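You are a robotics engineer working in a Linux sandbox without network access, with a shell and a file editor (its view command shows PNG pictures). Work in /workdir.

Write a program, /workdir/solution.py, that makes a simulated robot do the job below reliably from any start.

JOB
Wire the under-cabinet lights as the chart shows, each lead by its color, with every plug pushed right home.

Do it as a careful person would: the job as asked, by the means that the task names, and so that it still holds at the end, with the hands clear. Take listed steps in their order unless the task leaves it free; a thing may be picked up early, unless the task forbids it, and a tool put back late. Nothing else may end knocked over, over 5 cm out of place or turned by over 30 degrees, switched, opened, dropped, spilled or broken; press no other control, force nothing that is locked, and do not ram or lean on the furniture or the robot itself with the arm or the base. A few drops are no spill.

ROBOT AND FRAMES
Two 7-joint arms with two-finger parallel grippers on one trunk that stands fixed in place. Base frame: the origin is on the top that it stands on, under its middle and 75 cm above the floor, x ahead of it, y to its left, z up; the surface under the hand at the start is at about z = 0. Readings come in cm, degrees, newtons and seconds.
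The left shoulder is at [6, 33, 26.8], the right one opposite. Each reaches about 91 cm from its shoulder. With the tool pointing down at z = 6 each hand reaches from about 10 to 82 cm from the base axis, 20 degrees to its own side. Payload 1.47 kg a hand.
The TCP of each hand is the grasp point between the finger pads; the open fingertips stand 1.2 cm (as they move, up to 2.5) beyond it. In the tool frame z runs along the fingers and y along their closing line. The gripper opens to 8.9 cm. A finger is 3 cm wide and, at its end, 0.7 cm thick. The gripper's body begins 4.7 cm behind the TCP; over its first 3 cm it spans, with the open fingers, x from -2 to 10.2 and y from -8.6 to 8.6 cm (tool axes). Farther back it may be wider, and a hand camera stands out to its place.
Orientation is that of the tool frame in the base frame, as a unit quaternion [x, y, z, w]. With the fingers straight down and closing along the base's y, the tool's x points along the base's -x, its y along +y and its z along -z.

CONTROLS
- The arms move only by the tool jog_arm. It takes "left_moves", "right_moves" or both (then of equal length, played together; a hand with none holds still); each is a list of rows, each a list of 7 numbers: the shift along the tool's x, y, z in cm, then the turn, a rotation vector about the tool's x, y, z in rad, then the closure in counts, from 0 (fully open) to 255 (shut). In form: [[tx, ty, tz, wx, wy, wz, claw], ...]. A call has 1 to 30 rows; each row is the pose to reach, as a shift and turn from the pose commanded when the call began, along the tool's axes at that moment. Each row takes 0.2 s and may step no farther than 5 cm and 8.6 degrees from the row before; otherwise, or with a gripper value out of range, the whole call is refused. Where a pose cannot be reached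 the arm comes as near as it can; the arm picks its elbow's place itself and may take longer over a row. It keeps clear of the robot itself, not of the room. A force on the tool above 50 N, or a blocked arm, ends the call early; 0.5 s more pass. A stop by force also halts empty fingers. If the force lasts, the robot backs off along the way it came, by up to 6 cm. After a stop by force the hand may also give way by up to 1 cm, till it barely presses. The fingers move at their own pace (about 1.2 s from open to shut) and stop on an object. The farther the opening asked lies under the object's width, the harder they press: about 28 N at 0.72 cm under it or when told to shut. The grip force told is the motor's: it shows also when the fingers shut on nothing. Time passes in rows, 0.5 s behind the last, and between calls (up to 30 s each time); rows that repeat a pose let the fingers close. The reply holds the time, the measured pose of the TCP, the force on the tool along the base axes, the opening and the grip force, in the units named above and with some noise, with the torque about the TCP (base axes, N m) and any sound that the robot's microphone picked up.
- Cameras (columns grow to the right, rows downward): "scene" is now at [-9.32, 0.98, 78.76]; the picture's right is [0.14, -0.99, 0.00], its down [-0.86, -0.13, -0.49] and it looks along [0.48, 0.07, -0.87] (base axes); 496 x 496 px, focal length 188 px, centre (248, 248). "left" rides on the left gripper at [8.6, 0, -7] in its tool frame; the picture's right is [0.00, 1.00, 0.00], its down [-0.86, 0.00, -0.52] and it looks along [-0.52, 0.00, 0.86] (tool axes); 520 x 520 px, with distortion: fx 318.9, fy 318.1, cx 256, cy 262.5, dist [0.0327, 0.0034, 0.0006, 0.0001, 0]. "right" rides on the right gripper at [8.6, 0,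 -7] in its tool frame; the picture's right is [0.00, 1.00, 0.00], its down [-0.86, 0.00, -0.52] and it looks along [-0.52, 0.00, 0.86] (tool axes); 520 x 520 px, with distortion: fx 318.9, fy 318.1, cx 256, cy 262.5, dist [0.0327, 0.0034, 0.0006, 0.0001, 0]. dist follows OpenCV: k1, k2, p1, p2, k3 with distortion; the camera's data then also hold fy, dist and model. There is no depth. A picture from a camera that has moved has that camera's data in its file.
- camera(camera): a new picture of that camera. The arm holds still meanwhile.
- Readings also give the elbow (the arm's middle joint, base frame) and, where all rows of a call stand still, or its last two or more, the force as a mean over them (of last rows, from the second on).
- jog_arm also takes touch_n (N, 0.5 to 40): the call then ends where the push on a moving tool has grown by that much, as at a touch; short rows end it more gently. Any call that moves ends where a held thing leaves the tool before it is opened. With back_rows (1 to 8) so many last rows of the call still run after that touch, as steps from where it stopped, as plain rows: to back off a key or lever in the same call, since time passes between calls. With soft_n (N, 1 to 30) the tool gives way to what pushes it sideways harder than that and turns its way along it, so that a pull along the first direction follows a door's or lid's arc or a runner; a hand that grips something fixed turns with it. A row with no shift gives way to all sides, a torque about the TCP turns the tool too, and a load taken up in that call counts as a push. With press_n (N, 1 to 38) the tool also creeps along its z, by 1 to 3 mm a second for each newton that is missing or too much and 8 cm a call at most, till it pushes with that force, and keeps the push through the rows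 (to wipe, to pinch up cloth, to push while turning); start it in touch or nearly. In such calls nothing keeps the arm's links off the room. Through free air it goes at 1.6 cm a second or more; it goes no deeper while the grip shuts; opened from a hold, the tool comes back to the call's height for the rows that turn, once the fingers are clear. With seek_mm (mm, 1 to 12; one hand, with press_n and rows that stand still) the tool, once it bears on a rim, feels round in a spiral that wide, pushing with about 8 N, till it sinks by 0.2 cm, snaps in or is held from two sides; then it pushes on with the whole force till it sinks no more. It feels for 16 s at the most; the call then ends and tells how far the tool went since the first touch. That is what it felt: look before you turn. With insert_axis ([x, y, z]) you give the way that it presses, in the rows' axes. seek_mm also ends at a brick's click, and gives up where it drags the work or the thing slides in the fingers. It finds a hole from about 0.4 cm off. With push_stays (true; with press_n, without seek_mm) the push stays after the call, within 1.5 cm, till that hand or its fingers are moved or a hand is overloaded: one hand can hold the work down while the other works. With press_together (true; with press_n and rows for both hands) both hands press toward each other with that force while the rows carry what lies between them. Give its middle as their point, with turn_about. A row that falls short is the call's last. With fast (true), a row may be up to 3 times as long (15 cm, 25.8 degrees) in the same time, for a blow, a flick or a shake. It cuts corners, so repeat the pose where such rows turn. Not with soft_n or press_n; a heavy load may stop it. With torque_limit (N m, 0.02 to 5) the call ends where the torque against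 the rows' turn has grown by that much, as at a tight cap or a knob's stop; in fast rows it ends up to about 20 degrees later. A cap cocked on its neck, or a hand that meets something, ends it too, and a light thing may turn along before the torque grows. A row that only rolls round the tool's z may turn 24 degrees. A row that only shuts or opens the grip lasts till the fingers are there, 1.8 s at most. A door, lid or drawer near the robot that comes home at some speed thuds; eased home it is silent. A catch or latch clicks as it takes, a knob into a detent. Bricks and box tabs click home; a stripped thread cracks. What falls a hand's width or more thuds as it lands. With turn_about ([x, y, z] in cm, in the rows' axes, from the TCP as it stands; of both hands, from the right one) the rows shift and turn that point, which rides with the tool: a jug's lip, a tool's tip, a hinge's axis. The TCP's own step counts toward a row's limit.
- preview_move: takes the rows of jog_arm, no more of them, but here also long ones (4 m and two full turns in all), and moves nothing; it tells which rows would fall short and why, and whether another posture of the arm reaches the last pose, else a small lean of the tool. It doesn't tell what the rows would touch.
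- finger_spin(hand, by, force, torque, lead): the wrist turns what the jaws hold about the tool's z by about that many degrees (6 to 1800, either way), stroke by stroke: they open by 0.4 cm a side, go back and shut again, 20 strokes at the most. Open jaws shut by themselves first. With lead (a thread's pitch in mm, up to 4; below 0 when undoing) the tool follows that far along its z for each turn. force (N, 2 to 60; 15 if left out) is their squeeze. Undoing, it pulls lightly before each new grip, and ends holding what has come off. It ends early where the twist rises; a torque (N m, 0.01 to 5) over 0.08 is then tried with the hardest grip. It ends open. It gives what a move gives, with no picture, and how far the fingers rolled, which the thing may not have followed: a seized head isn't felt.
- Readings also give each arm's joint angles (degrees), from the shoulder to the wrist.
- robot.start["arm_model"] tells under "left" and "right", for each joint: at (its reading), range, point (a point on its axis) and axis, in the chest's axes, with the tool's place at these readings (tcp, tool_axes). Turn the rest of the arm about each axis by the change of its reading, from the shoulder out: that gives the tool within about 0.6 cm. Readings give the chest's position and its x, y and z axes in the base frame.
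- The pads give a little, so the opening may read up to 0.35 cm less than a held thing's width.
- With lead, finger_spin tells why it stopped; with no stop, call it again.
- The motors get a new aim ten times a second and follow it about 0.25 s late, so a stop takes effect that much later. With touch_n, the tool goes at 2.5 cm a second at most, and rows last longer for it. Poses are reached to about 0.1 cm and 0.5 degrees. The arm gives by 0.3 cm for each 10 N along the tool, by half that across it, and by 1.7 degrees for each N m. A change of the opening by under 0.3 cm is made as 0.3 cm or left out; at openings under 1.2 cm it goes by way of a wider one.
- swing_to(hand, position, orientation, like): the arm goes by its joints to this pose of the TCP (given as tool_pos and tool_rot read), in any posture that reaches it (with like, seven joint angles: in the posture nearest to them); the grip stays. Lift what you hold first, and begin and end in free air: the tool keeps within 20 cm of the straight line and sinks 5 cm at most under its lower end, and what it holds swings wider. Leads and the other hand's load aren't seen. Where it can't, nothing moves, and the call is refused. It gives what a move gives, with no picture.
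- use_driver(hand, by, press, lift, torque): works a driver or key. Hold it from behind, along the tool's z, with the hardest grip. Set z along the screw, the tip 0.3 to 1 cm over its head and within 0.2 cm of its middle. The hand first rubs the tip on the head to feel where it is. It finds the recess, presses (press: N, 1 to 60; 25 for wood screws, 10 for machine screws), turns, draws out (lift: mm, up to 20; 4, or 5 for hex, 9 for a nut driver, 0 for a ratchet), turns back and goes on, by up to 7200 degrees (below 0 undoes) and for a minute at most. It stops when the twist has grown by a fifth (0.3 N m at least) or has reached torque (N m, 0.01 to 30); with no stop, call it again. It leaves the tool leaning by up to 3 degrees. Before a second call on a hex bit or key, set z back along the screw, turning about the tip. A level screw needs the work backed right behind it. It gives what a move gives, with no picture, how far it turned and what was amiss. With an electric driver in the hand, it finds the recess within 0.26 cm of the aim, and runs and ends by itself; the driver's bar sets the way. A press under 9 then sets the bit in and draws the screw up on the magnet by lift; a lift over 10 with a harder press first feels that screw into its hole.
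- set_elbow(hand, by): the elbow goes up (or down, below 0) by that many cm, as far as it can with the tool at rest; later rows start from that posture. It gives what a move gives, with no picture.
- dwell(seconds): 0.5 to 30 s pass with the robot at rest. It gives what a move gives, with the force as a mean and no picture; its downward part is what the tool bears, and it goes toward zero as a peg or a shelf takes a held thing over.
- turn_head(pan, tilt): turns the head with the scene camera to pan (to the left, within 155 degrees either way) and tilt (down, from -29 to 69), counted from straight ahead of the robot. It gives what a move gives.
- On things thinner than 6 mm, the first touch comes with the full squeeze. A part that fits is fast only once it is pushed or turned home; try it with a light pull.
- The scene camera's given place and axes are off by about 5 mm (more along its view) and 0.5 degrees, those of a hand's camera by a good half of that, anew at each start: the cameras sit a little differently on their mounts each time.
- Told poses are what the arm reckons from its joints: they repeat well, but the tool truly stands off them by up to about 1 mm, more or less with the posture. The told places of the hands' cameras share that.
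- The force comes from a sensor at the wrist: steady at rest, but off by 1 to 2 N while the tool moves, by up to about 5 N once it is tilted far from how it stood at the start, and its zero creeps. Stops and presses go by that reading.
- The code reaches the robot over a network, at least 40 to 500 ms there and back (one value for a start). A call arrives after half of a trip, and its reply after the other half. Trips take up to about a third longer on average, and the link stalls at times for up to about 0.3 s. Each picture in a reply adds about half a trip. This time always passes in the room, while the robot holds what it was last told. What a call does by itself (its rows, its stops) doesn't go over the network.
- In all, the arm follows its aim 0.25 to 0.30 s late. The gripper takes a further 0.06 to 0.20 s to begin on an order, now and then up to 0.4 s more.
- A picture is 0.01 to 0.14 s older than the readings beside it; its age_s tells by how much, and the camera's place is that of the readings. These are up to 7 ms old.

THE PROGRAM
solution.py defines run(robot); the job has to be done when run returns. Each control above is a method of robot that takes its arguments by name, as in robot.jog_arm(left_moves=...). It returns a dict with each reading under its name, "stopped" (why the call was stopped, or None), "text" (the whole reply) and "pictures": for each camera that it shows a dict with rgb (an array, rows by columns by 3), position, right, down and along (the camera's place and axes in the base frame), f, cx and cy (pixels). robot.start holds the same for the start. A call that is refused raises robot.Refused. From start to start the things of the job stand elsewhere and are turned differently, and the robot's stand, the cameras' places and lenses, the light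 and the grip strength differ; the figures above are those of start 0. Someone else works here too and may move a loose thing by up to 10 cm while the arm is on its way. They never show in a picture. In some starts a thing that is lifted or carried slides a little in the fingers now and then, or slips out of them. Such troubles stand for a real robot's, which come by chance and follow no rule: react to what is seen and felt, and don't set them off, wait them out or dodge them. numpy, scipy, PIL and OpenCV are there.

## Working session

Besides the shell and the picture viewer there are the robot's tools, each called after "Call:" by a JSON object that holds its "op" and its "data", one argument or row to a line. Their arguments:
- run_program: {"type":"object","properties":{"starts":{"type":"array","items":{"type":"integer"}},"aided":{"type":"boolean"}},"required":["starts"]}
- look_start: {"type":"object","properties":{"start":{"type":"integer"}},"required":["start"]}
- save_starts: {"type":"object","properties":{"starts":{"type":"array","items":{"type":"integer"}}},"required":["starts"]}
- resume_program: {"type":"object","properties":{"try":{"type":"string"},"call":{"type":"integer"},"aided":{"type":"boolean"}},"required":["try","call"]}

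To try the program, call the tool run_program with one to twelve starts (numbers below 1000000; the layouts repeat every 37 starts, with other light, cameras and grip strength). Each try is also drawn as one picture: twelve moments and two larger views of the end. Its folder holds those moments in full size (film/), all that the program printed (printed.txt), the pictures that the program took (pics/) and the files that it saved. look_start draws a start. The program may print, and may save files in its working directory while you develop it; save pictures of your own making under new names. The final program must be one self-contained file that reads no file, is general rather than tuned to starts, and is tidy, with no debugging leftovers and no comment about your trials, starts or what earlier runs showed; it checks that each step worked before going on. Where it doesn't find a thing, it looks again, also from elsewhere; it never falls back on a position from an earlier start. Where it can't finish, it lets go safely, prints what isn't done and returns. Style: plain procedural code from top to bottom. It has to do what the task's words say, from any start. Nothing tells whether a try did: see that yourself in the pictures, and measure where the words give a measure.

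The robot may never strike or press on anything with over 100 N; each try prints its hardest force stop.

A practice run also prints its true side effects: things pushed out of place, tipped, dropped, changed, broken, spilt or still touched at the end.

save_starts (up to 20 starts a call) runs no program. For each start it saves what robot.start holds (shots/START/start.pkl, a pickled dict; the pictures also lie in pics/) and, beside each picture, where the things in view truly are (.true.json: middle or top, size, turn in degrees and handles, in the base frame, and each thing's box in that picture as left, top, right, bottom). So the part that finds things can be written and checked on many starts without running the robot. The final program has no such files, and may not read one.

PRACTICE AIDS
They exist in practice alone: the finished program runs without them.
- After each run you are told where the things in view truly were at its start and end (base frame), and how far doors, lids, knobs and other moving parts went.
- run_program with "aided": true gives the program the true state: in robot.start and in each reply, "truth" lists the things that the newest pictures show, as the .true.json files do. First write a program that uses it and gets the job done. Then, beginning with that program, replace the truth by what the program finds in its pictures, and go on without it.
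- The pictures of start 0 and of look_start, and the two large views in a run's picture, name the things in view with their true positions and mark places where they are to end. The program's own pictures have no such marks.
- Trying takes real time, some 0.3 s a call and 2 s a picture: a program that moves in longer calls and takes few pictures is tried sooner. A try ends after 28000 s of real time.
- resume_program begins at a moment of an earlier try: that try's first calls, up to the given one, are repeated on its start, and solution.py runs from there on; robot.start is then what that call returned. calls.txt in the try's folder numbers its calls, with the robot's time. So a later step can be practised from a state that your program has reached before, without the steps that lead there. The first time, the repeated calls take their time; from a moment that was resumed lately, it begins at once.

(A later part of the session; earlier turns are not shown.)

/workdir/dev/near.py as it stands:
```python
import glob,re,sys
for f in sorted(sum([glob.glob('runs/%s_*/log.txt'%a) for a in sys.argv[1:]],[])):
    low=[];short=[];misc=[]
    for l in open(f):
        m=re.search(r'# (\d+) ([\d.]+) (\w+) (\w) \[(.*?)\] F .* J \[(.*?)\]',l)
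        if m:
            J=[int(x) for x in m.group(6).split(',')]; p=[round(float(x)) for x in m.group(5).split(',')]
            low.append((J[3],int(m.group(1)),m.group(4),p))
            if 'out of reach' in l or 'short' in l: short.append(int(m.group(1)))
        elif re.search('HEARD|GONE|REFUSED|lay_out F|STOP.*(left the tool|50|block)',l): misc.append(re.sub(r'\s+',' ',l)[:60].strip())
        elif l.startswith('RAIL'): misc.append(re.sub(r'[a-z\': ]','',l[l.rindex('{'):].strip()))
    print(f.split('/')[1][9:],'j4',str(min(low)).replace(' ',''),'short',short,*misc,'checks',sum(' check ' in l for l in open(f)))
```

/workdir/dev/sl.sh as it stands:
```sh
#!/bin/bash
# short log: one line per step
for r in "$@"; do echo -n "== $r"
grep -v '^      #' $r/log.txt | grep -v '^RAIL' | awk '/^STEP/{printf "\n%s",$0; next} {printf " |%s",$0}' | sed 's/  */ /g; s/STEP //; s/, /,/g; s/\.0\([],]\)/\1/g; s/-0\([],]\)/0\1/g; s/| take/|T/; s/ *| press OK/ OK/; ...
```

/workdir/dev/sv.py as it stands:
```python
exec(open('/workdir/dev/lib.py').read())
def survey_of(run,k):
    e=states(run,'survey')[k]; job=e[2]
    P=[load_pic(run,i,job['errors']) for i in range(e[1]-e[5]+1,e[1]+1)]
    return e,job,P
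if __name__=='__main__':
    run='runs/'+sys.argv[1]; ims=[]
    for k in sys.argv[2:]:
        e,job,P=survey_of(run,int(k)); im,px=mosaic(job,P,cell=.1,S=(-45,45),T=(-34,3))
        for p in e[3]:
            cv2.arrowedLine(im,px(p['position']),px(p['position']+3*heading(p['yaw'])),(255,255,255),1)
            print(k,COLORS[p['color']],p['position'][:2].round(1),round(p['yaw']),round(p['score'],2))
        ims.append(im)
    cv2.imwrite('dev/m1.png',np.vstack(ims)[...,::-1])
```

Call:
{"op": "resume_program", "data": {
  "try": "040_start78261",
  "call": 217
}}

```text
start 78261: the program ran to its end; ended at 647 s after 5 calls; force stops 0; side effects: none; picture: runs/046_start78261/film.png
truly, at the start (base frame, cm): black lead middle [22.5, 8.6, 0.2]; black plug middle [22.8, -12.5, 0.6], turned -179.0 degrees; yellow lead middle [19.1, -3.0, 0.2]; yellow plug middle [17.2, 18.0, 0.6], turned 5.0 degrees; yellow plug middle [21.1, -24.0, 0.6], turned -175.0 degrees; red lead middle [28.2, 1.2, 0.3]; red plug middle [27.5, -19.6, 0.6], turned -173.0 degrees; green lead middle [27.7, -4.9, 0.2]; green plug middle [23.2, 15.5, 0.6], turned 6.0 degrees; green plug middle [31.8, -25.5, 0.6], turned -170.0 degrees; blue lead middle [40.7, -3.0, 0.2]; blue plug middle [39.6, 18.1, 0.6], turned 3.0 degrees; blue plug middle [41.7, -24.0, 0.6], turned -177.0 degrees; purple lead middle [35.2, -5.1, 0.2]; purple plug middle [32.0, 15.7, 0.6], turned 9.0 degrees; purple plug middle [38.3, -25.9, 0.6], turned -171.0 degrees
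truly, at the end (base frame, cm): black lead middle [22.5, 8.6, 0.2]; black plug middle [22.3, 29.7, 0.6], turned 1.0 degrees; black plug middle [22.8, -12.5, 0.6], turned -179.0 degrees; yellow lead middle [19.1, -3.0, 0.2]; yellow plug middle [17.2, 18.0, 0.6], turned 5.0 degrees; yellow plug middle [21.1, -24.0, 0.6], turned -175.0 degrees; red lead middle [25.7, 0.5, 0.3]; red plug middle [24.2, 21.3, 0.6], turned 9.0 degrees; red plug middle [22.2, -19.9, 0.6], turned 164.0 degrees; green lead middle [29.3, -16.2, 0.4]; green plug middle [24.8, 4.4, 0.6], turned 14.0 degrees; green plug middle [32.3, -37.0, 0.8], turned -180.0 degrees; blue lead middle [33.2, -28.1, 3.2]; blue plug middle [40.8, -27.6, 4.2], turned -88.0 degrees; blue plug middle [41.1, -17.0, 4.2], turned -86.0 degrees; purple lead middle [30.8, -28.1, 1.7]
[32.61, -36.12, 9.44] [1.5, 3.6, -0.1] False [] | [32.61, -36.25, 9.55] [1.0, 1.1, 1.0] False [] | [32.67, -36.14, 11.76] [1.2, 2.1, -0.1] True [] | [33.5, -32.3, 11.83] [0.9, 0.7, 1.1] False [] | [33.43, -32.27, 25.96] [0.8, 0.7, 1.1] False [] |
```

```bash
cd /workdir; cat > solution.py <<'E'
import numpy as np
from scipy.spatial.transform import Rotation
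def run(robot):
    r = robot.start; h = "left"
    inward = Rotation.from_quat(r[h + "_tool_rot"]).as_matrix().T @ [0, -1.0, 0]
    f0 = r[h + "_wrist_force"][1]
    for name, d, n in (("in", 0.1, 3), ("out", -0.1, 12), ("in", 0.1, 13)):
        print("\n" + name, end=" ")
        for _ in range(n):
            r = robot.jog_arm(left_moves=[[*(d * inward), 0, 0, 0, 255]] * 3)
            print("%.2f/%.0f%s" % (r[h + "_tool_pos"][1], r[h + "_wrist_force"][1] - f0, "".join(l[6:] for l in r["text"].split("\n") if l.startswith("heard"))), end=" ")
E
```

```text
(no output)
```

Call:
{"op": "resume_program", "data": {
  "try": "040_start103105",
  "call": 376
}}

```text
start 103105: the program ran to its end; ended at 1132 s after 28 calls; force stops 0; side effects: led green lead a is still touched; picture: runs/047_start103105/film.png
truly, at the start (base frame, cm): black lead middle [47.9, 18.1, 0.2]; black plug middle [68.6, 14.1, 0.6], turned -101.0 degrees; black plug middle [27.2, 22.1, 0.6], turned 79.0 degrees; yellow lead middle [41.9, 8.5, 0.2]; yellow plug middle [63.0, 9.1, 0.6], turned -88.0 degrees; yellow plug middle [20.9, 7.9, 0.6], turned 92.0 degrees; red lead middle [52.6, 11.8, 0.2]; red plug middle [73.4, 9.0, 0.6], turned -98.0 degrees; red plug middle [31.7, 14.6, 0.6], turned 82.0 degrees; green lead middle [45.3, 3.4, 0.2]; green plug middle [66.4, 3.7, 0.6], turned -89.0 degrees; green plug middle [24.2, 3.0, 0.6], turned 91.0 degrees; blue lead middle [60.5, 1.3, 0.2]; blue plug middle [81.6, 1.2, 0.6], turned -90.0 degrees; blue plug middle [39.4, 1.5, 0.6], turned 90.0 degrees; purple lead middle [39.9, -1.2, 0.2]
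truly, at the end (base frame, cm): black lead middle [48.0, 18.1, 0.2]; black plug middle [68.6, 14.1, 0.6], turned -102.0 degrees; black plug middle [27.2, 22.1, 0.6], turned 79.0 degrees; yellow lead middle [75.3, 4.1, 2.2]; yellow plug middle [67.3, -6.2, 4.2], turned 180.0 degrees; yellow plug middle [83.4, -6.1, 4.3], turned 178.0 degrees; red lead middle [52.1, 4.4, 1.8]; red plug middle [45.6, -6.2, 4.2], turned -180.0 degrees; red plug middle [59.7, -6.2, 4.2], turned 180.0 degrees; green lead middle [38.2, 11.6, 0.9]; green plug middle [41.9, -5.8, 4.2], turned 180.0 degrees; green plug middle [22.3, 20.2, 0.6], turned 79.0 degrees; blue lead middle [33.2, 4.7, 2.0]; blue plug middle [38.1, -6.2, 4.2], turned -180.0 degrees; blue plug middle [27.5, -6.2, 4.2], turned -180.0 degrees; purple lead middle [27.3, 4.2, 1.8]

in -5.26/2 -5.26/4 -5.26/4 
out -5.26/4 -5.26/3 -5.26/1 -5.25/-2 -5.25/-4 -5.24/-6 -5.15/-7 -5.03/-7 -4.95/-7 -4.43/2 pop -4.41/1 -4.32/1 
in -4.37/2 -4.41/3 -4.47/5 -4.49/5 -4.52/7 -4.59/8 -4.61/9 -4.75/9 -4.79/11 -4.80/12 -4.82/13 -4.88/14 -4.91/14
```

```bash
cd /workdir; grep -n "likeliest_place\|def upright_reach\|joints\[3\]\|touch_n=3)" src/*.py; sed -i 's/("in", 0.1, 3), ("out", -0.1, 12), ("in", 0.1, 13)/("out", -0.1, 8), ("in", 0.2, 5), ("in", 0.06, 20)/' solution.py; grep -n '"out"' solution.py
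```

```text
src/20_motion.py:23:def upright_reach(z):
src/20_motion.py:143:    if joints[3] < 35 or max(abs(joints[i] - like[i]) for i in (0, 2, 4)) > 20:
src/35_ports.py:31:def likeliest_place(pictures, rail):
src/70_act.py:60:        if rise(job, hand, HIGH - 6, touch_n=3) or not job["reading"]["stopped"]:
src/80_main.py:19:    job["rail"], job["errors"], agreed = fit_rail(views, likeliest_place(views["left"] + views["right"], rail))
7:    for name, d, n in (("out", -0.1, 8), ("in", 0.2, 5), ("in", 0.06, 20)):
```

Call:
{"op": "resume_program", "data": {
  "try": "040_start103105",
  "call": 376
}}

```text
start 103105: the program ran to its end; ended at 1139 s after 33 calls; force stops 0; side effects: led green lead a is still touched; picture: runs/048_start103105/film.png
truly, at the start (base frame, cm): black lead middle [47.9, 18.1, 0.2]; black plug middle [68.6, 14.1, 0.6], turned -101.0 degrees; black plug middle [27.2, 22.1, 0.6], turned 79.0 degrees; yellow lead middle [41.9, 8.5, 0.2]; yellow plug middle [63.0, 9.1, 0.6], turned -88.0 degrees; yellow plug middle [20.9, 7.9, 0.6], turned 92.0 degrees; red lead middle [52.6, 11.8, 0.2]; red plug middle [73.4, 9.0, 0.6], turned -98.0 degrees; red plug middle [31.7, 14.6, 0.6], turned 82.0 degrees; green lead middle [45.3, 3.4, 0.2]; green plug middle [66.4, 3.7, 0.6], turned -89.0 degrees; green plug middle [24.2, 3.0, 0.6], turned 91.0 degrees; blue lead middle [60.5, 1.3, 0.2]; blue plug middle [81.6, 1.2, 0.6], turned -90.0 degrees; blue plug middle [39.4, 1.5, 0.6], turned 90.0 degrees; purple lead middle [39.9, -1.2, 0.2]
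truly, at the end (base frame, cm): black lead middle [48.0, 18.1, 0.2]; red lead middle [52.1, 4.4, 1.8]; red plug middle [45.6, -6.2, 4.2], turned -180.0 degrees; red plug middle [59.7, -6.2, 4.2], turned 180.0 degrees; green lead middle [38.2, 11.3, 0.9]; green plug middle [41.9, -6.2, 4.1], turned -179.0 degrees; green plug middle [22.3, 20.2, 0.6], turned 79.0 degrees; blue lead middle [33.2, 4.7, 2.0]; blue plug middle [38.1, -6.2, 4.2], turned -180.0 degrees; blue plug middle [27.5, -6.2, 4.2], turned -180.0 degrees; purple lead middle [27.3, 4.2, 1.8]; purple plug middle [19.2, -6.2, 4.2], turned -179.0 degrees; purple plug middle [34.4, -6.1, 4.2], turned -180.0 degrees; wiring chart middle [60.0, -27.4, 13.3], turned -179.0 degrees

out -5.25/-2 -5.25/-4 -5.24/-6 -5.15/-6 -5.04/-7 -4.92/-7 -4.41/2 pop -4.38/2 
in -4.42/4 -4.56/6 -4.59/8 -4.75/10 -4.83/12 
in -4.85/13 -4.88/14 -4.88/14 -4.92/14 -5.31/8 snap -5.31/8 -5.31/10 -5.32/12 -5.32/12 -5.32/14 -5.32/14 -5.33/16 -5.33/17 -5.33/17 -5.35/19 -5.35/19 -5.39/20 -5.39/20 -5.42/21 -5.51/20
```

```bash
cd /workdir; mkdir -p old; cat src/*.py > old/cand_049.py; cat src/*.py dev/debug.py > solution.py; python -c "import ast;ast.parse(open('solution.py').read())"; awk 'length>120' src/*.py; python - <<'E'
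import random
random.seed(53)
print([37*random.randrange(1000,27000)+l for l in (20,23,1,3,4,5,7,8,10,13,15,16)])
E
```

```text
[785234, 298946, 590447, 645690, 899511, 622197, 907395, 668117, 474313, 926715, 588204, 919688]
```

Call:
{"op": "run_program", "data": {
  "starts": [785234,298946,590447,645690,899511,622197,907395,668117,474313,926715,588204,919688],
  "aided": true
}}

```text
start 785234: the program ran to its end; ended at 1794 s after 600 calls; force stops 0; side effects: none; picture: runs/049_start785234/film.png
truly, at the start (base frame, cm): black lead middle [51.8, 14.9, 0.2]; black plug middle [72.6, 11.5, 0.6], turned -99.0 degrees; black plug middle [31.0, 18.4, 0.6], turned 81.0 degrees; yellow lead middle [43.9, 13.1, 0.2]; yellow plug middle [64.8, 10.0, 0.6], turned -98.0 degrees; yellow plug middle [23.0, 16.0, 0.6], turned 82.0 degrees; red lead middle [63.7, 6.5, 0.2]; red plug middle [84.7, 4.8, 0.6], turned -94.0 degrees; red plug middle [42.7, 8.1, 0.6], turned 86.0 degrees; green lead middle [49.7, 4.0, 0.2]; green plug middle [70.8, 3.1, 0.6], turned -92.0 degrees; green plug middle [28.7, 4.8, 0.6], turned 88.0 degrees; blue lead middle [60.0, -5.7, 0.2]; blue plug middle [81.0, -5.6, 0.6], turned -90.0 degrees; blue plug middle [38.9, -5.7, 0.6], turned 90.0 degrees; purple lead middle [49.9, -2.1, 0.2]
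truly, at the end (base frame, cm): red lead middle [49.4, 3.6, 2.5]; red plug middle [45.6, -6.2, 4.2], turned -179.0 degrees; green lead middle [50.9, 3.1, 2.8]; green plug middle [41.9, -6.2, 4.2], turned 1.0 degrees; green plug middle [52.5, -6.2, 4.3], turned 6.0 degrees; blue lead middle [34.9, 3.7, 5.8]; blue plug middle [38.1, -6.1, 4.3], turned -178.0 degrees; blue plug middle [27.5, -6.1, 4.2], turned -180.0 degrees; purple lead middle [31.6, 2.6, 4.9]; purple plug middle [19.3, -6.1, 4.2], turned 176.0 degrees; purple plug middle [34.4, -6.2, 4.2], turned -177.0 degrees; wiring chart middle [58.4, -28.4, 13.3], turned 179.0 degrees
All twelve plugs are home as the chart shows.
steps 24 none 1 failed 3

start 298946: the program ran to its end; ended at 1432 s after 478 calls; force stops 0; side effects: none; picture: runs/049_start298946/film.png
truly, at the start (base frame, cm): black lead middle [47.9, 18.1, 0.2]; black plug middle [68.6, 14.1, 0.6], turned -101.0 degrees; black plug middle [27.2, 22.1, 0.6], turned 79.0 degrees; yellow lead middle [41.9, 8.5, 0.2]; yellow plug middle [63.0, 9.1, 0.6], turned -88.0 degrees; red lead middle [52.6, 11.8, 0.2]; red plug middle [73.4, 9.0, 0.6], turned -98.0 degrees; red plug middle [31.7, 14.6, 0.6], turned 82.0 degrees; green lead middle [45.3, 3.4, 0.2]; green plug middle [66.4, 3.8, 0.6], turned -89.0 degrees; blue lead middle [60.5, 1.3, 0.2]; blue plug middle [81.6, 1.2, 0.6], turned -90.0 degrees; blue plug middle [39.4, 1.5, 0.6], turned 90.0 degrees; purple lead middle [39.9, -1.2, 0.2]; purple plug middle [61.0, -1.3, 0.6], turned -90.0 degrees; wiring chart middle [60.0, -27.3, 13.3], turned -179.0 degrees
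truly, at the end (base frame, cm): red lead middle [51.9, 4.4, 2.2]; red plug middle [45.6, -6.1, 4.2], turned -180.0 degrees; green lead middle [49.4, 4.2, 1.8]; green plug middle [52.5, -6.1, 4.2], turned 180.0 degrees; green plug middle [41.9, -6.2, 4.2], turned -180.0 degrees; blue lead middle [33.0, 4.7, 2.0]; blue plug middle [38.1, -6.1, 4.2], turned 180.0 degrees; blue plug middle [27.5, -6.1, 4.2], turned -180.0 degrees; purple lead middle [28.7, 3.7, 1.8]; purple plug middle [19.2, -6.2, 4.2], turned -179.0 degrees; purple plug middle [34.4, -6.1, 4.3], turned -179.0 degrees; wiring chart middle [60.0, -27.3, 13.3], turned -179.0 degrees
All twelve plugs are home as the chart shows.
steps 18 none 0 failed 0

start 590447: the program ran to its end; ended at 1307 s after 472 calls; force stops 0; side effects: none; picture: runs/049_start590447/film.png
truly, at the start (base frame, cm): black lead middle [16.1, -3.1, 0.3]; black plug middle [21.4, -23.5, 0.7], turned -160.0 degrees; yellow lead middle [20.5, -10.6, 0.2]; yellow plug middle [23.7, 10.2, 0.6], turned -9.0 degrees; red lead middle [26.3, -3.5, 0.2]; red plug middle [24.2, 17.5, 0.6], turned 6.0 degrees; red plug middle [28.4, -24.5, 0.6], turned -174.0 degrees; green lead middle [35.3, -12.3, 0.2]; green plug middle [41.4, 7.8, 0.6], turned -17.0 degrees; green plug middle [29.0, -32.3, 0.6], turned 164.0 degrees; blue lead middle [32.0, 4.1, 0.2]; blue plug middle [32.9, 25.1, 0.6], turned 0.0 degrees; blue plug middle [31.4, -17.0, 0.6], turned -177.0 degrees; purple lead middle [34.2, -6.5, 0.5]; purple plug middle [30.5, 14.2, 0.6], turned 3.0 degrees; purple plug middle [35.5, -27.3, 0.6], turned 174.0 degrees
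truly, at the end (base frame, cm): black lead middle [30.3, 14.2, 1.7]; black plug middle [41.1, 8.5, 4.1], turned -90.0 degrees; yellow lead middle [30.9, 20.4, 1.7]; yellow plug middle [41.2, 12.3, 4.2], turned -90.0 degrees; red lead middle [30.5, -2.6, 2.0]; red plug middle [41.2, -9.4, 4.2], turned -90.0 degrees; red plug middle [41.2, 4.7, 4.2], turned -90.0 degrees; green lead middle [30.4, -7.9, 2.0]; green plug middle [41.2, -2.5, 4.2], turned -90.0 degrees; green plug middle [41.2, -13.1, 4.2], turned -90.0 degrees; blue lead middle [30.4, -22.9, 1.9]; blue plug middle [41.2, -16.9, 4.2], turned -90.0 degrees; blue plug middle [41.2, -27.5, 4.2], turned -90.0 degrees; purple lead middle [31.1, -26.5, 1.7]; purple plug middle [41.2, -20.6, 4.2], turned -90.0 degrees; purple plug middle [41.2, -35.8, 4.2], turned -91.0 degrees
All twelve plugs are home as the chart shows.
steps 20 none 0 failed 1

start 645690: the program ran to its end; ended at 1648 s after 502 calls; force stops 0; side effects: none; picture: runs/049_start645690/film.png
truly, at the start (base frame, cm): black lead middle [19.9, 7.1, 0.2]; black plug middle [18.6, 28.1, 0.6], turned 4.0 degrees; black plug middle [21.2, -14.0, 0.6], turned -177.0 degrees; yellow lead middle [22.3, -10.7, 0.2]; yellow plug middle [22.9, 10.4, 0.6], turned -1.0 degrees; yellow plug middle [21.8, -31.8, 0.6], turned 179.0 degrees; red lead middle [29.1, -3.8, 0.2]; red plug middle [30.8, 17.2, 0.6], turned -5.0 degrees; red plug middle [27.3, -24.8, 0.6], turned 175.0 degrees; green lead middle [31.5, -11.0, 0.2]; green plug middle [31.8, 10.1, 0.6], turned -3.0 degrees; green plug middle [32.1, -32.0, 0.6], turned -177.0 degrees; blue lead middle [37.9, 0.1, 0.2]; blue plug middle [40.8, 20.9, 0.6], turned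 -9.0 degrees; blue plug middle [35.2, -20.8, 0.6], turned 172.0 degrees; purple lead middle [39.0, -8.2, 0.2]
truly, at the end (base frame, cm): black lead middle [30.4, 14.3, 1.7]; black plug middle [41.2, 8.5, 4.1], turned -89.0 degrees; yellow lead middle [31.1, 19.3, 1.7]; yellow plug middle [41.2, 12.3, 4.2], turned -90.0 degrees; red lead middle [30.6, -2.6, 2.1]; red plug middle [41.2, -9.4, 4.2], turned 90.0 degrees; red plug middle [41.1, 4.6, 4.3], turned 166.0 degrees; green lead middle [31.6, -5.6, 1.8]; green plug middle [41.2, -13.1, 4.2], turned -90.0 degrees; green plug middle [41.2, -2.5, 4.2], turned -89.0 degrees; blue lead middle [30.6, -23.6, 2.0]; blue plug middle [41.2, -16.9, 4.2], turned 88.0 degrees; blue plug middle [41.2, -27.5, 4.2], turned 90.0 degrees; purple lead middle [30.9, -26.8, 2.0]; purple plug middle [41.2, -20.6, 4.2], turned -90.0 degrees; purple plug middle [41.2, -35.8, 4.2], turned -90.0 degrees
All twelve plugs are home as the chart shows.
steps 21 none 0 failed 0

start 899511: the program ran to its end; ended at 1318 s after 439 calls; force stops 0; side effects: none; picture: runs/049_start899511/film.png
truly, at the start (base frame, cm): black lead middle [17.5, 0.2, 0.2]; black plug middle [13.0, -20.4, 0.6], turned 168.0 degrees; yellow lead middle [23.2, -12.1, 0.2]; red lead middle [29.3, 7.5, 0.2]; red plug middle [29.8, 28.6, 0.6], turned -1.0 degrees; red plug middle [28.8, -13.5, 0.6], turned 179.0 degrees; green lead middle [34.7, -7.5, 0.2]; green plug middle [41.4, 12.4, 0.6], turned -20.0 degrees; green plug middle [28.6, -27.7, 0.6], turned 162.0 degrees; blue lead middle [37.5, -2.1, 0.3]; blue plug middle [37.1, 18.8, 0.6], turned -11.0 degrees; blue plug middle [39.7, -23.0, 0.6], turned -177.0 degrees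; purple lead middle [34.7, -14.7, 0.5]; purple plug middle [37.7, 6.2, 0.6], turned -5.0 degrees; purple plug middle [30.4, -35.3, 0.6], turned 169.0 degrees; wiring chart middle [63.3, -6.7, 13.3], turned -87.0 degrees
truly, at the end (base frame, cm): black lead middle [30.4, 14.2, 1.7]; black plug middle [41.2, 8.5, 4.1], turned -90.0 degrees; yellow lead middle [30.9, 20.6, 1.7]; yellow plug middle [41.2, 12.3, 4.2], turned -90.0 degrees; red lead middle [30.5, -3.0, 2.1]; red plug middle [41.2, -9.4, 4.2], turned -90.0 degrees; red plug middle [41.2, 4.7, 4.2], turned -90.0 degrees; green lead middle [30.5, -7.0, 1.7]; green plug middle [41.1, -2.5, 4.2], turned -90.0 degrees; green plug middle [41.2, -13.1, 4.2], turned -90.0 degrees; blue lead middle [31.7, -20.3, 2.4]; blue plug middle [41.2, -16.9, 4.2], turned -90.0 degrees; blue plug middle [41.2, -27.5, 4.2], turned -90.0 degrees; purple lead middle [30.6, -28.0, 2.0]; purple plug middle [41.2, -20.7, 4.2], turned -89.0 degrees; purple plug middle [41.2, -35.8, 4.2], turned -90.0 degrees
All twelve plugs are home as the chart shows.
steps 18 none 0 failed 0

start 622197: the program ran to its end; ended at 1422 s after 497 calls; force stops 0; side effects: none; picture: runs/049_start622197/film.png
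truly, at the start (base frame, cm): black lead middle [19.6, 7.6, 0.2]; black plug middle [21.0, 28.6, 0.6], turned -4.0 degrees; black plug middle [18.2, -13.5, 0.6], turned 176.0 degrees; yellow lead middle [21.5, -11.2, 0.2]; yellow plug middle [25.7, 9.5, 0.6], turned -11.0 degrees; yellow plug middle [17.4, -31.9, 0.6], turned 169.0 degrees; red lead middle [31.8, 13.5, 0.2]; red plug middle [35.2, 34.3, 0.6], turned -9.0 degrees; red plug middle [28.3, -7.3, 0.6], turned 171.0 degrees; green lead middle [33.3, -17.5, 0.2]; green plug middle [30.9, 3.4, 0.6], turned 4.0 degrees; green plug middle [36.1, -38.4, 0.6], turned -173.0 degrees; blue lead middle [37.5, 0.8, 0.2]; blue plug middle [34.4, 21.6, 0.6], turned 6.0 degrees; blue plug middle [41.3, -19.9, 0.6], turned -169.0 degrees; purple lead middle [39.5, -8.9, 0.3]
truly, at the end (base frame, cm): black lead middle [30.4, 14.2, 1.8]; black plug middle [41.2, 8.5, 4.1], turned -90.0 degrees; yellow lead middle [30.9, 20.4, 1.8]; yellow plug middle [41.2, 12.2, 4.3], turned -88.0 degrees; red lead middle [30.7, -1.3, 2.0]; red plug middle [41.2, -9.4, 4.2], turned -90.0 degrees; red plug middle [41.2, 4.7, 4.2], turned -91.0 degrees; green lead middle [30.6, -8.3, 1.6]; green plug middle [41.2, -2.5, 4.2], turned -90.0 degrees; green plug middle [41.2, -13.1, 4.2], turned -90.0 degrees; blue lead middle [31.1, -23.1, 2.2]; blue plug middle [41.2, -16.9, 4.2], turned 91.0 degrees; blue plug middle [41.2, -27.5, 4.2], turned 90.0 degrees; purple lead middle [30.8, -29.0, 2.8]; purple plug middle [41.2, -20.6, 4.2], turned -90.0 degrees; purple plug middle [41.2, -35.8, 4.2], turned -90.0 degrees
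All twelve plugs are home as the chart shows.
steps 21 none 0 failed 0

start 907395: the program ran to its end; ended at 1427 s after 465 calls; force stops 0; side effects: none; picture: runs/049_start907395/film.png
truly, at the start (base frame, cm): black lead middle [22.5, 1.2, 0.2]; black plug middle [23.8, 22.2, 0.6], turned -3.0 degrees; black plug middle [21.1, -19.8, 0.6], turned 175.0 degrees; yellow lead middle [24.9, -15.4, 0.2]; yellow plug middle [28.3, 5.4, 0.6], turned -9.0 degrees; yellow plug middle [21.5, -36.2, 0.6], turned 173.0 degrees; red lead middle [24.2, -5.9, 0.2]; red plug middle [27.9, 14.8, 0.6], turned -11.0 degrees; red plug middle [20.8, -26.6, 0.6], turned 172.0 degrees; green lead middle [32.1, -12.0, 0.2]; green plug middle [32.0, 9.1, 0.6], turned 1.0 degrees; green plug middle [32.5, -33.0, 0.6], turned -179.0 degrees; blue lead middle [36.4, -4.4, 0.2]; blue plug middle [40.3, 15.5, 0.6], turned 8.0 degrees; blue plug middle [33.9, -24.4, 0.6], turned -170.0 degrees; purple lead middle [38.2, -11.1, 0.3]
truly, at the end (base frame, cm): black lead middle [30.4, 9.2, 1.8]; black plug middle [41.2, 14.5, 4.2], turned -90.0 degrees; black plug middle [41.2, 3.5, 4.2], turned -90.0 degrees; yellow lead middle [30.9, 15.7, 1.7]; yellow plug middle [41.2, 23.5, 4.1], turned -91.0 degrees; yellow plug middle [41.2, 7.3, 4.2], turned -90.0 degrees; red lead middle [30.6, -7.5, 2.0]; red plug middle [41.2, -14.4, 4.2], turned -90.0 degrees; red plug middle [41.2, -0.3, 4.2], turned -90.0 degrees; green lead middle [30.6, -12.2, 1.7]; green plug middle [41.2, -18.1, 4.2], turned -90.0 degrees; blue lead middle [31.1, -29.5, 2.5]; blue plug middle [41.1, -32.5, 4.3], turned 92.0 degrees; blue plug middle [41.2, -21.9, 4.2], turned 90.0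 degrees; purple lead middle [30.9, -32.0, 1.6]; purple plug middle [41.2, -25.6, 4.2], turned -90.0 degrees
All twelve plugs are home as the chart shows.
steps 19 none 0 failed 0

start 668117: the program ran to its end; ended at 1406 s after 515 calls; force stops 0; side effects: none; picture: runs/049_start668117/film.png
truly, at the start (base frame, cm): black lead middle [17.5, -12.9, 0.2]; yellow lead middle [24.7, -27.4, 0.2]; yellow plug middle [24.5, -6.3, 0.6], turned 0.0 degrees; yellow plug middle [24.9, -48.5, 0.6], turned -180.0 degrees; red lead middle [35.1, -3.2, 0.3]; red plug middle [40.4, -23.6, 0.6], turned -170.0 degrees; green lead middle [35.7, -32.0, 0.2]; green plug middle [30.0, -11.6, 0.6], turned 15.0 degrees; green plug middle [41.1, -52.3, 0.6], turned -166.0 degrees; blue lead middle [36.2, -8.0, 0.3]; blue plug middle [40.2, 12.6, 0.6], turned -9.0 degrees; blue plug middle [33.5, -28.8, 0.6], turned 174.0 degrees; purple lead middle [36.9, -24.9, 0.3]; purple plug middle [41.1, -4.3, 0.6], turned -19.0 degrees; purple plug middle [35.1, -45.8, 0.6], turned 180.0 degrees; wiring chart middle [62.6, -20.7, 13.3], turned -90.0 degrees
truly, at the end (base frame, cm): black lead middle [30.5, 4.2, 1.8]; black plug middle [41.2, 9.5, 4.2], turned -90.0 degrees; black plug middle [41.2, -1.5, 4.1], turned -90.0 degrees; yellow lead middle [30.9, 10.7, 1.7]; yellow plug middle [41.2, 18.5, 4.2], turned -90.0 degrees; yellow plug middle [41.2, 2.3, 4.2], turned -90.0 degrees; red lead middle [30.6, -13.1, 1.9]; red plug middle [41.2, -19.4, 4.2], turned -90.0 degrees; red plug middle [41.2, -5.3, 4.2], turned -90.0 degrees; green lead middle [30.5, -18.9, 2.0]; green plug middle [41.2, -23.1, 4.2], turned -90.0 degrees; blue lead middle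 [30.9, -31.5, 2.2]; blue plug middle [41.1, -26.9, 4.3], turned 92.0 degrees; blue plug middle [41.2, -37.5, 4.2], turned 90.0 degrees; purple lead middle [36.6, -43.3, 2.2]; purple plug middle [41.2, -45.8, 4.2], turned 88.0 degrees
All twelve plugs are home as the chart shows.
steps 22 none 0 failed 0

start 474313: the program ran to its end; ended at 1066 s after 378 calls; force stops 0; side effects: none; picture: runs/049_start474313/film.png
truly, at the start (base frame, cm): black lead middle [16.6, -0.7, 0.2]; black plug middle [12.8, 20.0, 0.6], turned 11.0 degrees; black plug middle [20.5, -21.4, 0.6], turned -169.0 degrees; yellow lead middle [25.3, -14.3, 0.2]; yellow plug middle [26.2, 6.8, 0.6], turned -2.0 degrees; yellow plug middle [24.6, -35.3, 0.6], turned 178.0 degrees; red lead middle [26.9, 7.1, 0.2]; red plug middle [26.9, 28.2, 0.6], turned 0.0 degrees; red plug middle [26.8, -14.0, 0.6], turned 180.0 degrees; green lead middle [29.1, -9.5, 0.2]; green plug middle [29.5, 11.5, 0.6], turned -1.0 degrees; green plug middle [28.7, -30.6, 0.6], turned 179.0 degrees; blue lead middle [36.8, 4.8, 0.2]; blue plug middle [37.9, 25.8, 0.6], turned -3.0 degrees; blue plug middle [35.6, -16.3, 0.6], turned 177.0 degrees; purple lead middle [37.1, -13.1, 0.2]
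truly, at the end (base frame, cm): black lead middle [30.4, 14.6, 1.8]; black plug middle [41.2, 8.5, 4.1], turned -89.0 degrees; yellow lead middle [30.8, 20.6, 1.7]; yellow plug middle [41.2, 28.5, 4.2], turned -90.0 degrees; yellow plug middle [41.2, 12.3, 4.2], turned -90.0 degrees; red lead middle [30.5, -2.7, 1.9]; red plug middle [41.2, -9.4, 4.2], turned -90.0 degrees; red plug middle [41.2, 4.7, 4.2], turned -90.0 degrees; green lead middle [30.4, -7.1, 1.9]; green plug middle [41.2, -13.1, 4.2], turned -90.0 degrees; green plug middle [41.2, -2.5, 4.2], turned -89.0 degrees; blue lead middle [30.3, -22.0, 2.1]; blue plug middle [41.2, -16.9, 4.2], turned -90.0 degrees; blue plug middle [41.2, -27.5, 4.2], turned -90.0 degrees; purple lead middle [30.7, -27.4, 1.7]; purple plug middle [41.2, -20.6, 4.2], turned -90.0 degrees
All twelve plugs are home as the chart shows.
steps 14 none 0 failed 0

start 926715: the program ran to its end; ended at 1518 s after 513 calls; force stops 0; side effects: none; picture: runs/049_start926715/film.png
truly, at the start (base frame, cm): black lead middle [17.1, -17.1, 0.2]; yellow lead middle [35.6, -29.9, 0.4]; yellow plug middle [41.4, -9.8, 0.7], turned -21.0 degrees; yellow plug middle [30.6, -50.4, 0.6], turned 166.0 degrees; red lead middle [27.8, -10.8, 0.2]; red plug middle [26.7, -31.8, 0.6], turned 177.0 degrees; green lead middle [31.7, -19.1, 0.2]; green plug middle [31.9, -40.2, 0.6], turned 178.0 degrees; blue lead middle [40.3, -13.4, 0.3]; blue plug middle [40.8, 7.6, 0.6], turned 0.0 degrees; blue plug middle [40.4, -34.4, 0.6], turned 178.0 degrees; purple lead middle [39.2, -24.1, 0.3]; purple plug middle [39.7, -3.1, 0.6], turned -1.0 degrees; purple plug middle [38.5, -45.1, 0.6], turned 178.0 degrees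; wiring chart middle [62.2, -18.6, 13.3], turned -92.0 degrees
truly, at the end (base frame, cm): black lead middle [30.5, 4.2, 1.8]; black plug middle [41.2, 9.5, 4.1], turned -90.0 degrees; black plug middle [41.2, -1.5, 4.1], turned -89.0 degrees; yellow lead middle [30.9, 10.2, 2.0]; yellow plug middle [41.2, 18.5, 4.2], turned 90.0 degrees; yellow plug middle [41.2, 2.3, 4.2], turned 90.0 degrees; red lead middle [30.5, -12.3, 2.0]; red plug middle [41.2, -19.4, 4.2], turned -90.0 degrees; red plug middle [41.2, -5.3, 4.2], turned -90.0 degrees; green lead middle [30.5, -17.2, 1.7]; green plug middle [41.2, -23.1, 4.2], turned -90.0 degrees; blue lead middle [30.4, -31.6, 2.4]; blue plug middle [41.2, -37.5, 4.2], turned -90.0 degrees; blue plug middle [41.2, -26.9, 4.2], turned -90.0 degrees; purple lead middle [30.8, -37.1, 1.8]; purple plug middle [41.2, -30.6, 4.2], turned -90.0 degrees
All twelve plugs are home as the chart shows.
steps 22 none 0 failed 0

start 588204: the program ran to its end; ended at 1507 s after 494 calls; force stops 0; side effects: none; picture: runs/049_start588204/film.png
truly, at the start (base frame, cm): black lead middle [16.2, -14.4, 0.2]; black plug middle [13.2, 6.4, 0.6], turned 8.0 degrees; black plug middle [19.3, -35.3, 0.6], turned -172.0 degrees; yellow lead middle [22.8, -16.1, 0.2]; yellow plug middle [17.8, 4.3, 0.6], turned 14.0 degrees; yellow plug middle [27.8, -36.6, 0.6], turned -166.0 degrees; red lead middle [27.6, -6.4, 0.2]; red plug middle [27.9, 14.7, 0.6], turned -1.0 degrees; red plug middle [27.4, -27.4, 0.6], turned 179.0 degrees; green lead middle [29.0, -24.8, 0.2]; green plug middle [29.6, -3.7, 0.6], turned -2.0 degrees; blue lead middle [36.7, -10.0, 0.2]; blue plug middle [38.1, 11.0, 0.6],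 turned -4.0 degrees; purple lead middle [40.4, -14.3, 0.2]; purple plug middle [41.3, 6.7, 0.6], turned -2.0 degrees; purple plug middle [39.6, -35.4, 0.6], turned 178.0 degrees
truly, at the end (base frame, cm): black lead middle [30.4, 3.9, 1.7]; black plug middle [41.1, -1.5, 4.1], turned -90.0 degrees; black plug middle [41.1, 9.5, 4.1], turned -90.0 degrees; yellow lead middle [30.9, 10.6, 1.6]; yellow plug middle [41.2, 18.5, 4.1], turned -89.0 degrees; yellow plug middle [41.2, 2.3, 4.2], turned -90.0 degrees; red lead middle [30.6, -12.9, 2.0]; red plug middle [41.2, -19.4, 4.2], turned -90.0 degrees; red plug middle [41.2, -5.3, 4.2], turned -90.0 degrees; green lead middle [30.6, -17.3, 1.7]; green plug middle [41.2, -23.1, 4.2], turned -90.0 degrees; blue lead middle [30.4, -31.6, 1.9]; blue plug middle [41.2, -37.5, 4.2], turned -90.0 degrees; blue plug middle [41.2, -26.9, 4.2], turned -90.0 degrees; purple lead middle [31.6, -37.3, 2.7]; purple plug middle [41.1, -30.6, 4.2], turned -90.0 degrees
All twelve plugs are home as the chart shows.
steps 21 none 0 failed 0

start 919688: the program ran to its end; ended at 1306 s after 420 calls; force stops 0; side effects: none; picture: runs/049_start919688/film.png
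truly, at the start (base frame, cm): black lead middle [18.2, 4.8, 0.2]; black plug middle [20.1, 25.7, 0.6], turned -5.0 degrees; yellow lead middle [22.8, -11.0, 0.2]; red lead middle [27.1, 2.3, 0.2]; green lead middle [41.1, -1.7, 0.2]; green plug middle [41.6, 19.4, 0.6], turned -1.0 degrees; green plug middle [40.6, -22.8, 0.6], turned 179.0 degrees; blue lead middle [39.0, 8.7, 0.3]; blue plug middle [38.4, 29.7, 0.6], turned 1.0 degrees; blue plug middle [41.6, -12.2, 0.7], turned -168.0 degrees; purple lead middle [38.6, -11.0, 0.2]; purple plug middle [39.5, 10.0, 0.6], turned -1.0 degrees; purple plug middle [37.6, -32.1, 0.6], turned 178.0 degrees; wiring chart middle [64.0, -2.1, 13.3], turned -91.0 degrees
truly, at the end (base frame, cm): black lead middle [30.3, 13.4, 2.1]; black plug middle [41.2, 8.5, 4.1], turned 84.0 degrees; yellow lead middle [30.9, 20.4, 1.7]; yellow plug middle [41.2, 12.3, 4.2], turned -91.0 degrees; red lead middle [30.5, -2.4, 2.0]; red plug middle [41.2, -9.4, 4.2], turned -90.0 degrees; red plug middle [41.2, 4.7, 4.2], turned -90.0 degrees; green lead middle [35.5, -11.0, 2.5]; green plug middle [41.2, -2.5, 4.2], turned 90.0 degrees; green plug middle [41.2, -13.1, 4.2], turned -91.0 degrees; blue lead middle [30.3, -22.3, 2.4]; blue plug middle [41.2, -27.5, 4.2], turned 90.0 degrees; blue plug middle [41.2, -16.9, 4.2], turned 91.0 degrees; purple lead middle [30.6, -28.1, 1.8]; purple plug middle [41.2, -20.6, 4.2], turned -89.0 degrees; purple plug middle [41.2, -35.8, 4.2], turned -90.0 degrees
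All twelve plugs are home as the chart shows.
steps 17 none 0 failed 0
```

```bash
cd /workdir; python dev/near.py 049; for r in runs/049_*; do echo -n "$(grep -c "'touch_n': 3} stopped" $r/log.txt) "; done; echo; dev/sl.sh runs/049_start785234 | cut -c1-260; python dev/sv.py 049_start785234 -1 >/dev/null
```

```text
298946 j4 (45,350,'r',[82,-3,6]) short [] {17,20} checks 2
474313 j4 (63,278,'l',[21,-21,49]) short [] {30,22} checks 2
588204 j4 (60,123,'r',[33,10,49]) short [] {24,23} STOP 387 (left hand): the held thing left the tool; checks 2
590447 j4 (56,35,'l',[29,-32,14]) short [] {32,27} HEARD pop 64 checks 2
622197 j4 (58,144,'l',[40,-20,26]) short [] {29,27} HEARD pop 129 checks 2
645690 j4 (58,413,'l',[21,-13,49]) short [] {30,27} HEARD pop 227 HEARD pop 251 checks 2
668117 j4 (60,154,'r',[32,11,49]) short [411, 412] {28,23} checks 3
785234 j4 (46,434,'r',[82,-3,6]) short [] {22,30} STOP 41 (left hand): the held thing left the tool; lay_out FAILED lay_out FAILED checks 3
899511 j4 (59,286,'l',[34,-6,49]) short [] {30,28} checks 2
907395 j4 (65,207,'r',[22,10,49]) short [] {25,24} STOP 106 (left hand): the held thing left the tool; checks 2
919688 j4 (58,267,'l',[34,-6,49]) short [] {31,30} STOP 40 (right hand): the held thing left the tool; checks 2
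926715 j4 (57,252,'r',[29,9,49]) short [] {25,19} checks 2
0 0 0 0 0 0 0 0 0 0 0 0 
== runs/049_start785234
33 p13 blue ends l [39,-6] -90 -> [34,10] | STOP 41 (left hand): the held thing left the tool; |T 2.66 4.12 
52 p16 blue side l [35,9] -137 -> 10 L[52,21] |T 2.61 OK | @ [-4,8] 12
83 p23 purple cord r [34,-1] 358 -> [17,7] |T 2.59 0.29 
100 p26 blue cord r [18,13] 401 -> [38,6] |T 2.62 0.23 
117 p29 blue cord l [39,10] 353 -> [30,10] |T 2.6 0.29 
136 p32 blue side r [36,8] -25 -> 8 |T 2.65 OK
158 p37 purple side l [52,-1] -17 -> 11 L[43,21] |T 2.65 OK | @ [0,1] -64
185 p42 purple side r [42,22] -16 -> 9 |T 2.67 OK
207 p47 red side l [44,8] 174 -> 6 L[70,21] |T 2.67 OK | @ [0,-1] -44
234 p52 red side l [69,20] 4 -> 4 |T 2.67 OK
258 p57 green side l [29,5] -180 -> 7 L[67,19] |T 2.6 | STOP 268 touch | lay_out FAILED | down [40,8]
278 p60 green side l [39,8] 17 -> 7 L[67,19] | closer NONE 
288 p63 green side l [39,8] 17 -> [45,21] |T 3.56 0.29 FAILED
304 p66 green cord l [42,0] 355 -> [35,5] |T 2.62 0.23 
323 p69 green side l [49,4] -13 -> 7 L[67,19] |T 2.63 | STOP 333 touch | lay_out FAILED | down [55,3]
343 p72 green side l [55,2] -4 -> 7 L[67,19] |T 2.87 OK | @ [1,-2] 24
370 p77 green side l [68,17] 69 -> 5 |T 2.67 OK
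394 p82 yellow side l [64,10] -7 -> 2 L[43,21] |T 2.69 OK | @ [4,0] 48
421 p87 yellow side r [48,20] -180 -> 0 |T 2.69 OK
446 p92 black side l [31,17] -180 -> 3 L[37,18] |T 2.55 OK | @ [-6,-6] 39
473 p97 black side r [32,12] 177 -> 1 |T 2.66 OK
511 p106 check [1,3,6] [[16,18],[8,6,6],[2,-5,2,3,-4],[-6,-3,-4]] | seated 1 | shove 0.05 | seated 3 1.2 | shove 0.06 | seated 6 1.23 | shove 0.2
560 p112 check [0,9] [[8,14],[2,0,3],[2,4,3,4,-3],[-6,-3,-4]] | seated 0 | shove 0.08 | seated 9 1.2 | shove 0.15
599 p118 check [] [[14,15],[5,4,5],[-1,2,2,3,6],[0,-5,-5]]
```

View /workdir/dev/m1.png

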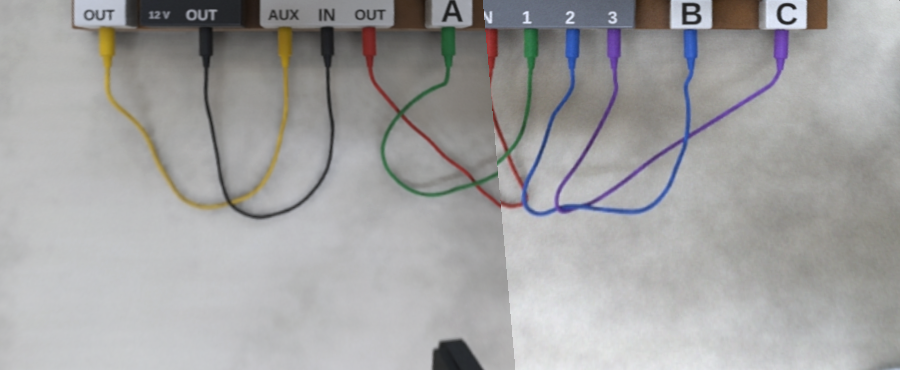

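```bash
cd /workdir; grep '^      #\|^STEP' runs/049_start668117/log.txt | awk '($1=="STEP" && $2>=385 && $2<=420) || ($2>=409 && $2<=416)' | grep -v picture | sed 's/^ *//; s/jog_a //; s/  */ /g; s/, /,/g' | cut -c1-260; cat src/*.py > solution.py; md5sum solution.py; python - <<'E'
import ast,re
s=open('solution.py').read(); t=ast.parse(s)
names=[n.name for n in t.body if isinstance(n,ast.FunctionDef)]+[x.id for n in t.body if isinstance(n,ast.Assign) for x in ast.walk(n.targets[0]) if isinstance(x,ast.Name)]
print('unused',[n for n in names if len(re.findall(r'\b'+n+r'\b',s))<2], 'long',sum(len(l)>120 for l in s.split('\n')), 'lines',s.count('\n'), re.findall(r'truth|open\(|pickle|debug',s))
E
diff old/final_033.py solution.py | grep '^>' | cut -c1-130
```

```text
STEP 397 p87 black side l [25.0,-20.0] -71 -> 3
# 409 1176.4 l [19.43,-16.82,9.57] F [-0.3,0.1,0.1] w 2.41 J [58,19,17,117,-7,45,13] 
# 410 1178.8 l [19.46,-16.87,9.58] F [-0.3,0.1,0.1] w 8.87 J [58,19,17,116,-7,45,13] 
# 411 1182.6 l [19.37,-16.87,17.38] F [-0.2,-0.1,0.1] w 8.87 J [57,12,19,112,-4,56,11] {'touch_n': 3} ['left hand out of reach,approached as far as the arm can: row 3 (row 3: the arm would meet the other arm; short by 2.0 cm and 0.0 degrees)']
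# 412 1183.5 l [19.38,-16.87,17.35] F [-0.3,0.0,0.0] w 8.87 J [57,12,19,112,-4,56,11] ['left hand out of reach,approached as far as the arm can: row 1 (row 1: the arm would meet the other arm; short by 2.9 cm and 0.0 degrees)']
# 413 1186.4 l [33.41,6.02,32.13] F [-0.3,0.1,0.3] w 8.87 J [42,-18,2,120,1,78,44] 
# 413 1186.4 r [33.55,-33.89,32.01] F [1.2,-0.6,-0.3] w 8.87 J [-10,-41,6,136,4,84,-6] 
STEP 415 p90 black side l [19.0,-17.0] -71 -> 3
# 416 1190.6 r [32.97,-59.81,32.08] F [0.9,-0.3,-0.2] w 8.87 J [-24,-20,-18,121,-7,79,-19] 
4158f58b63a5242fa5706242afa69eb4  solution.py
unused ['run'] long 0 lines 1228 []
> def upright_reach(z):
>     """How far from its shoulder a hand can stand upright at a height, with the elbow still bent."""
>     return np.interp(z, [HOVER, HIGH, HANGING], [68.0, 61.0, 48.0])
> 
> 
>     return np.clip(2 * (span(position - shoulder(hand)) - upright_reach(position[2])), 0, 45)
>     """Go up to a height, unless the tool is that high already; a stretched arm draws in on the way."""
>     if position[2] > z - 0.5:
>         return True
>     inward = shoulder(hand) - position
>     excess = np.clip(span(inward), upright_reach(z), upright_reach(position[2])) - upright_reach(z)
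>     return jog(job, {hand: (at_height(position + excess * heading(bearing(inward)), z), angles)}, **options)
>     """Bring the elbow back on top where it has wound aside or locked straight. The hand must be high in free air."""
>     joints = reading[hand + "_joint angles"]
>     if joints[3] < 35 or max(abs(joints[i] - like[i]) for i in (0, 2, 4)) > 20:
> def likeliest_place(pictures, rail):
>     """Of the places round the rail's rough one, that at which the most ports show in the hands' pictures."""
>     steps = np.arange(-3.0, 3.1, 1.0)
>     places = [dict(rail, origin=from_rail(rail, s, t)) for s in steps for t in steps]
>     return max(places, key=lambda place: sum(len(find_ports(picture, place, 0.6)) for picture in pictures))
> 
> 
>     """Grips on a plug's cord, set off to one side where that keeps another cord out of the jaws.
> 
>     Those that can't help meeting another cord carry a cost that makes them the last resort.
>     """
>     for length, (point, yaw) in enumerate(trace_cord(table, plug, 22), 1):
>         offsets = np.outer([0.0, 0.65, -0.65], heading(yaw + 90))
>         crowds = [foreign(table, plug["color"], patch(point + offset, yaw, (-1.8, 1.8), (-1.9, 1.9)))
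>                   for offset in offsets]
>         offset, crowd = offsets[np.argmin(np.maximum(crowds, 0.15))], min(crowds)
>         if length >= 3 and has_room(job, plugs, point + offset, yaw, NARROW):
>             grips += [{"kind": "cord", "plug": plug, "position": point + offset, "offset": offset, "yaw": yaw + turn,
>                        "opening": NARROW, "slack": length + PLUG_HALF, "height": ON_TABLE, "widths": (0.05, 1.0),
>                        "cost": 0.5 * span(offset) + (crowd > 0.15) * (40 + 3 * crowd)} for turn in (0, 180)]
>     return sorted(grips, key=lambda grip: grip["cost"] + 0.1 * grip["slack"])
>             cost = better_place(job, table, plugs, hand, grip)[0] + grip.get("cost", 0.0)
>         across = patch(step["position"] - step["offset"], step["yaw"], (-1.2, 1.2), (-0.9, 0.9))
>         return dict(step, position=(across * weights[..., None]).sum((0, 1)) / weights.sum() + step["offset"])
>     """Open the jaws a little, draw the fingers back and rise.
> 
>     On the way the jaws open wide and the hand gives to a pull, so that a cord that clings to a finger drops off.
>     """
>     if position[2] < HOVER - 4:
>         slide(job, hand, -6.5 * tool_axes(angles * [1, 0, 1])[:, 2])
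>     jaws(job, hand, OPEN)
>     for _ in range(4):
>         slack = np.array(job["reading"][hand + "_wrist_force"])
>         if rise(job, hand, HIGH - 6, touch_n=3) or not job["reading"]["stopped"]:
>             break
>         slide(job, hand, 4.0 * heading(bearing(job["reading"][hand + "_wrist_force"] - slack)), touch_n=6)
>     job["rail"], job["errors"], agreed = fit_rail(views, likeliest_place(views["left"] + views["right"], rail))
```

```bash
cd /workdir; cp solution.py old/final_050.py; for n in 767850 295455 346849 59371 982506 859790 872461 844094 2351 748664 492514 379283; do ls -d runs/*_start$n 2>/dev/null; done
```

```text
(no output)
```

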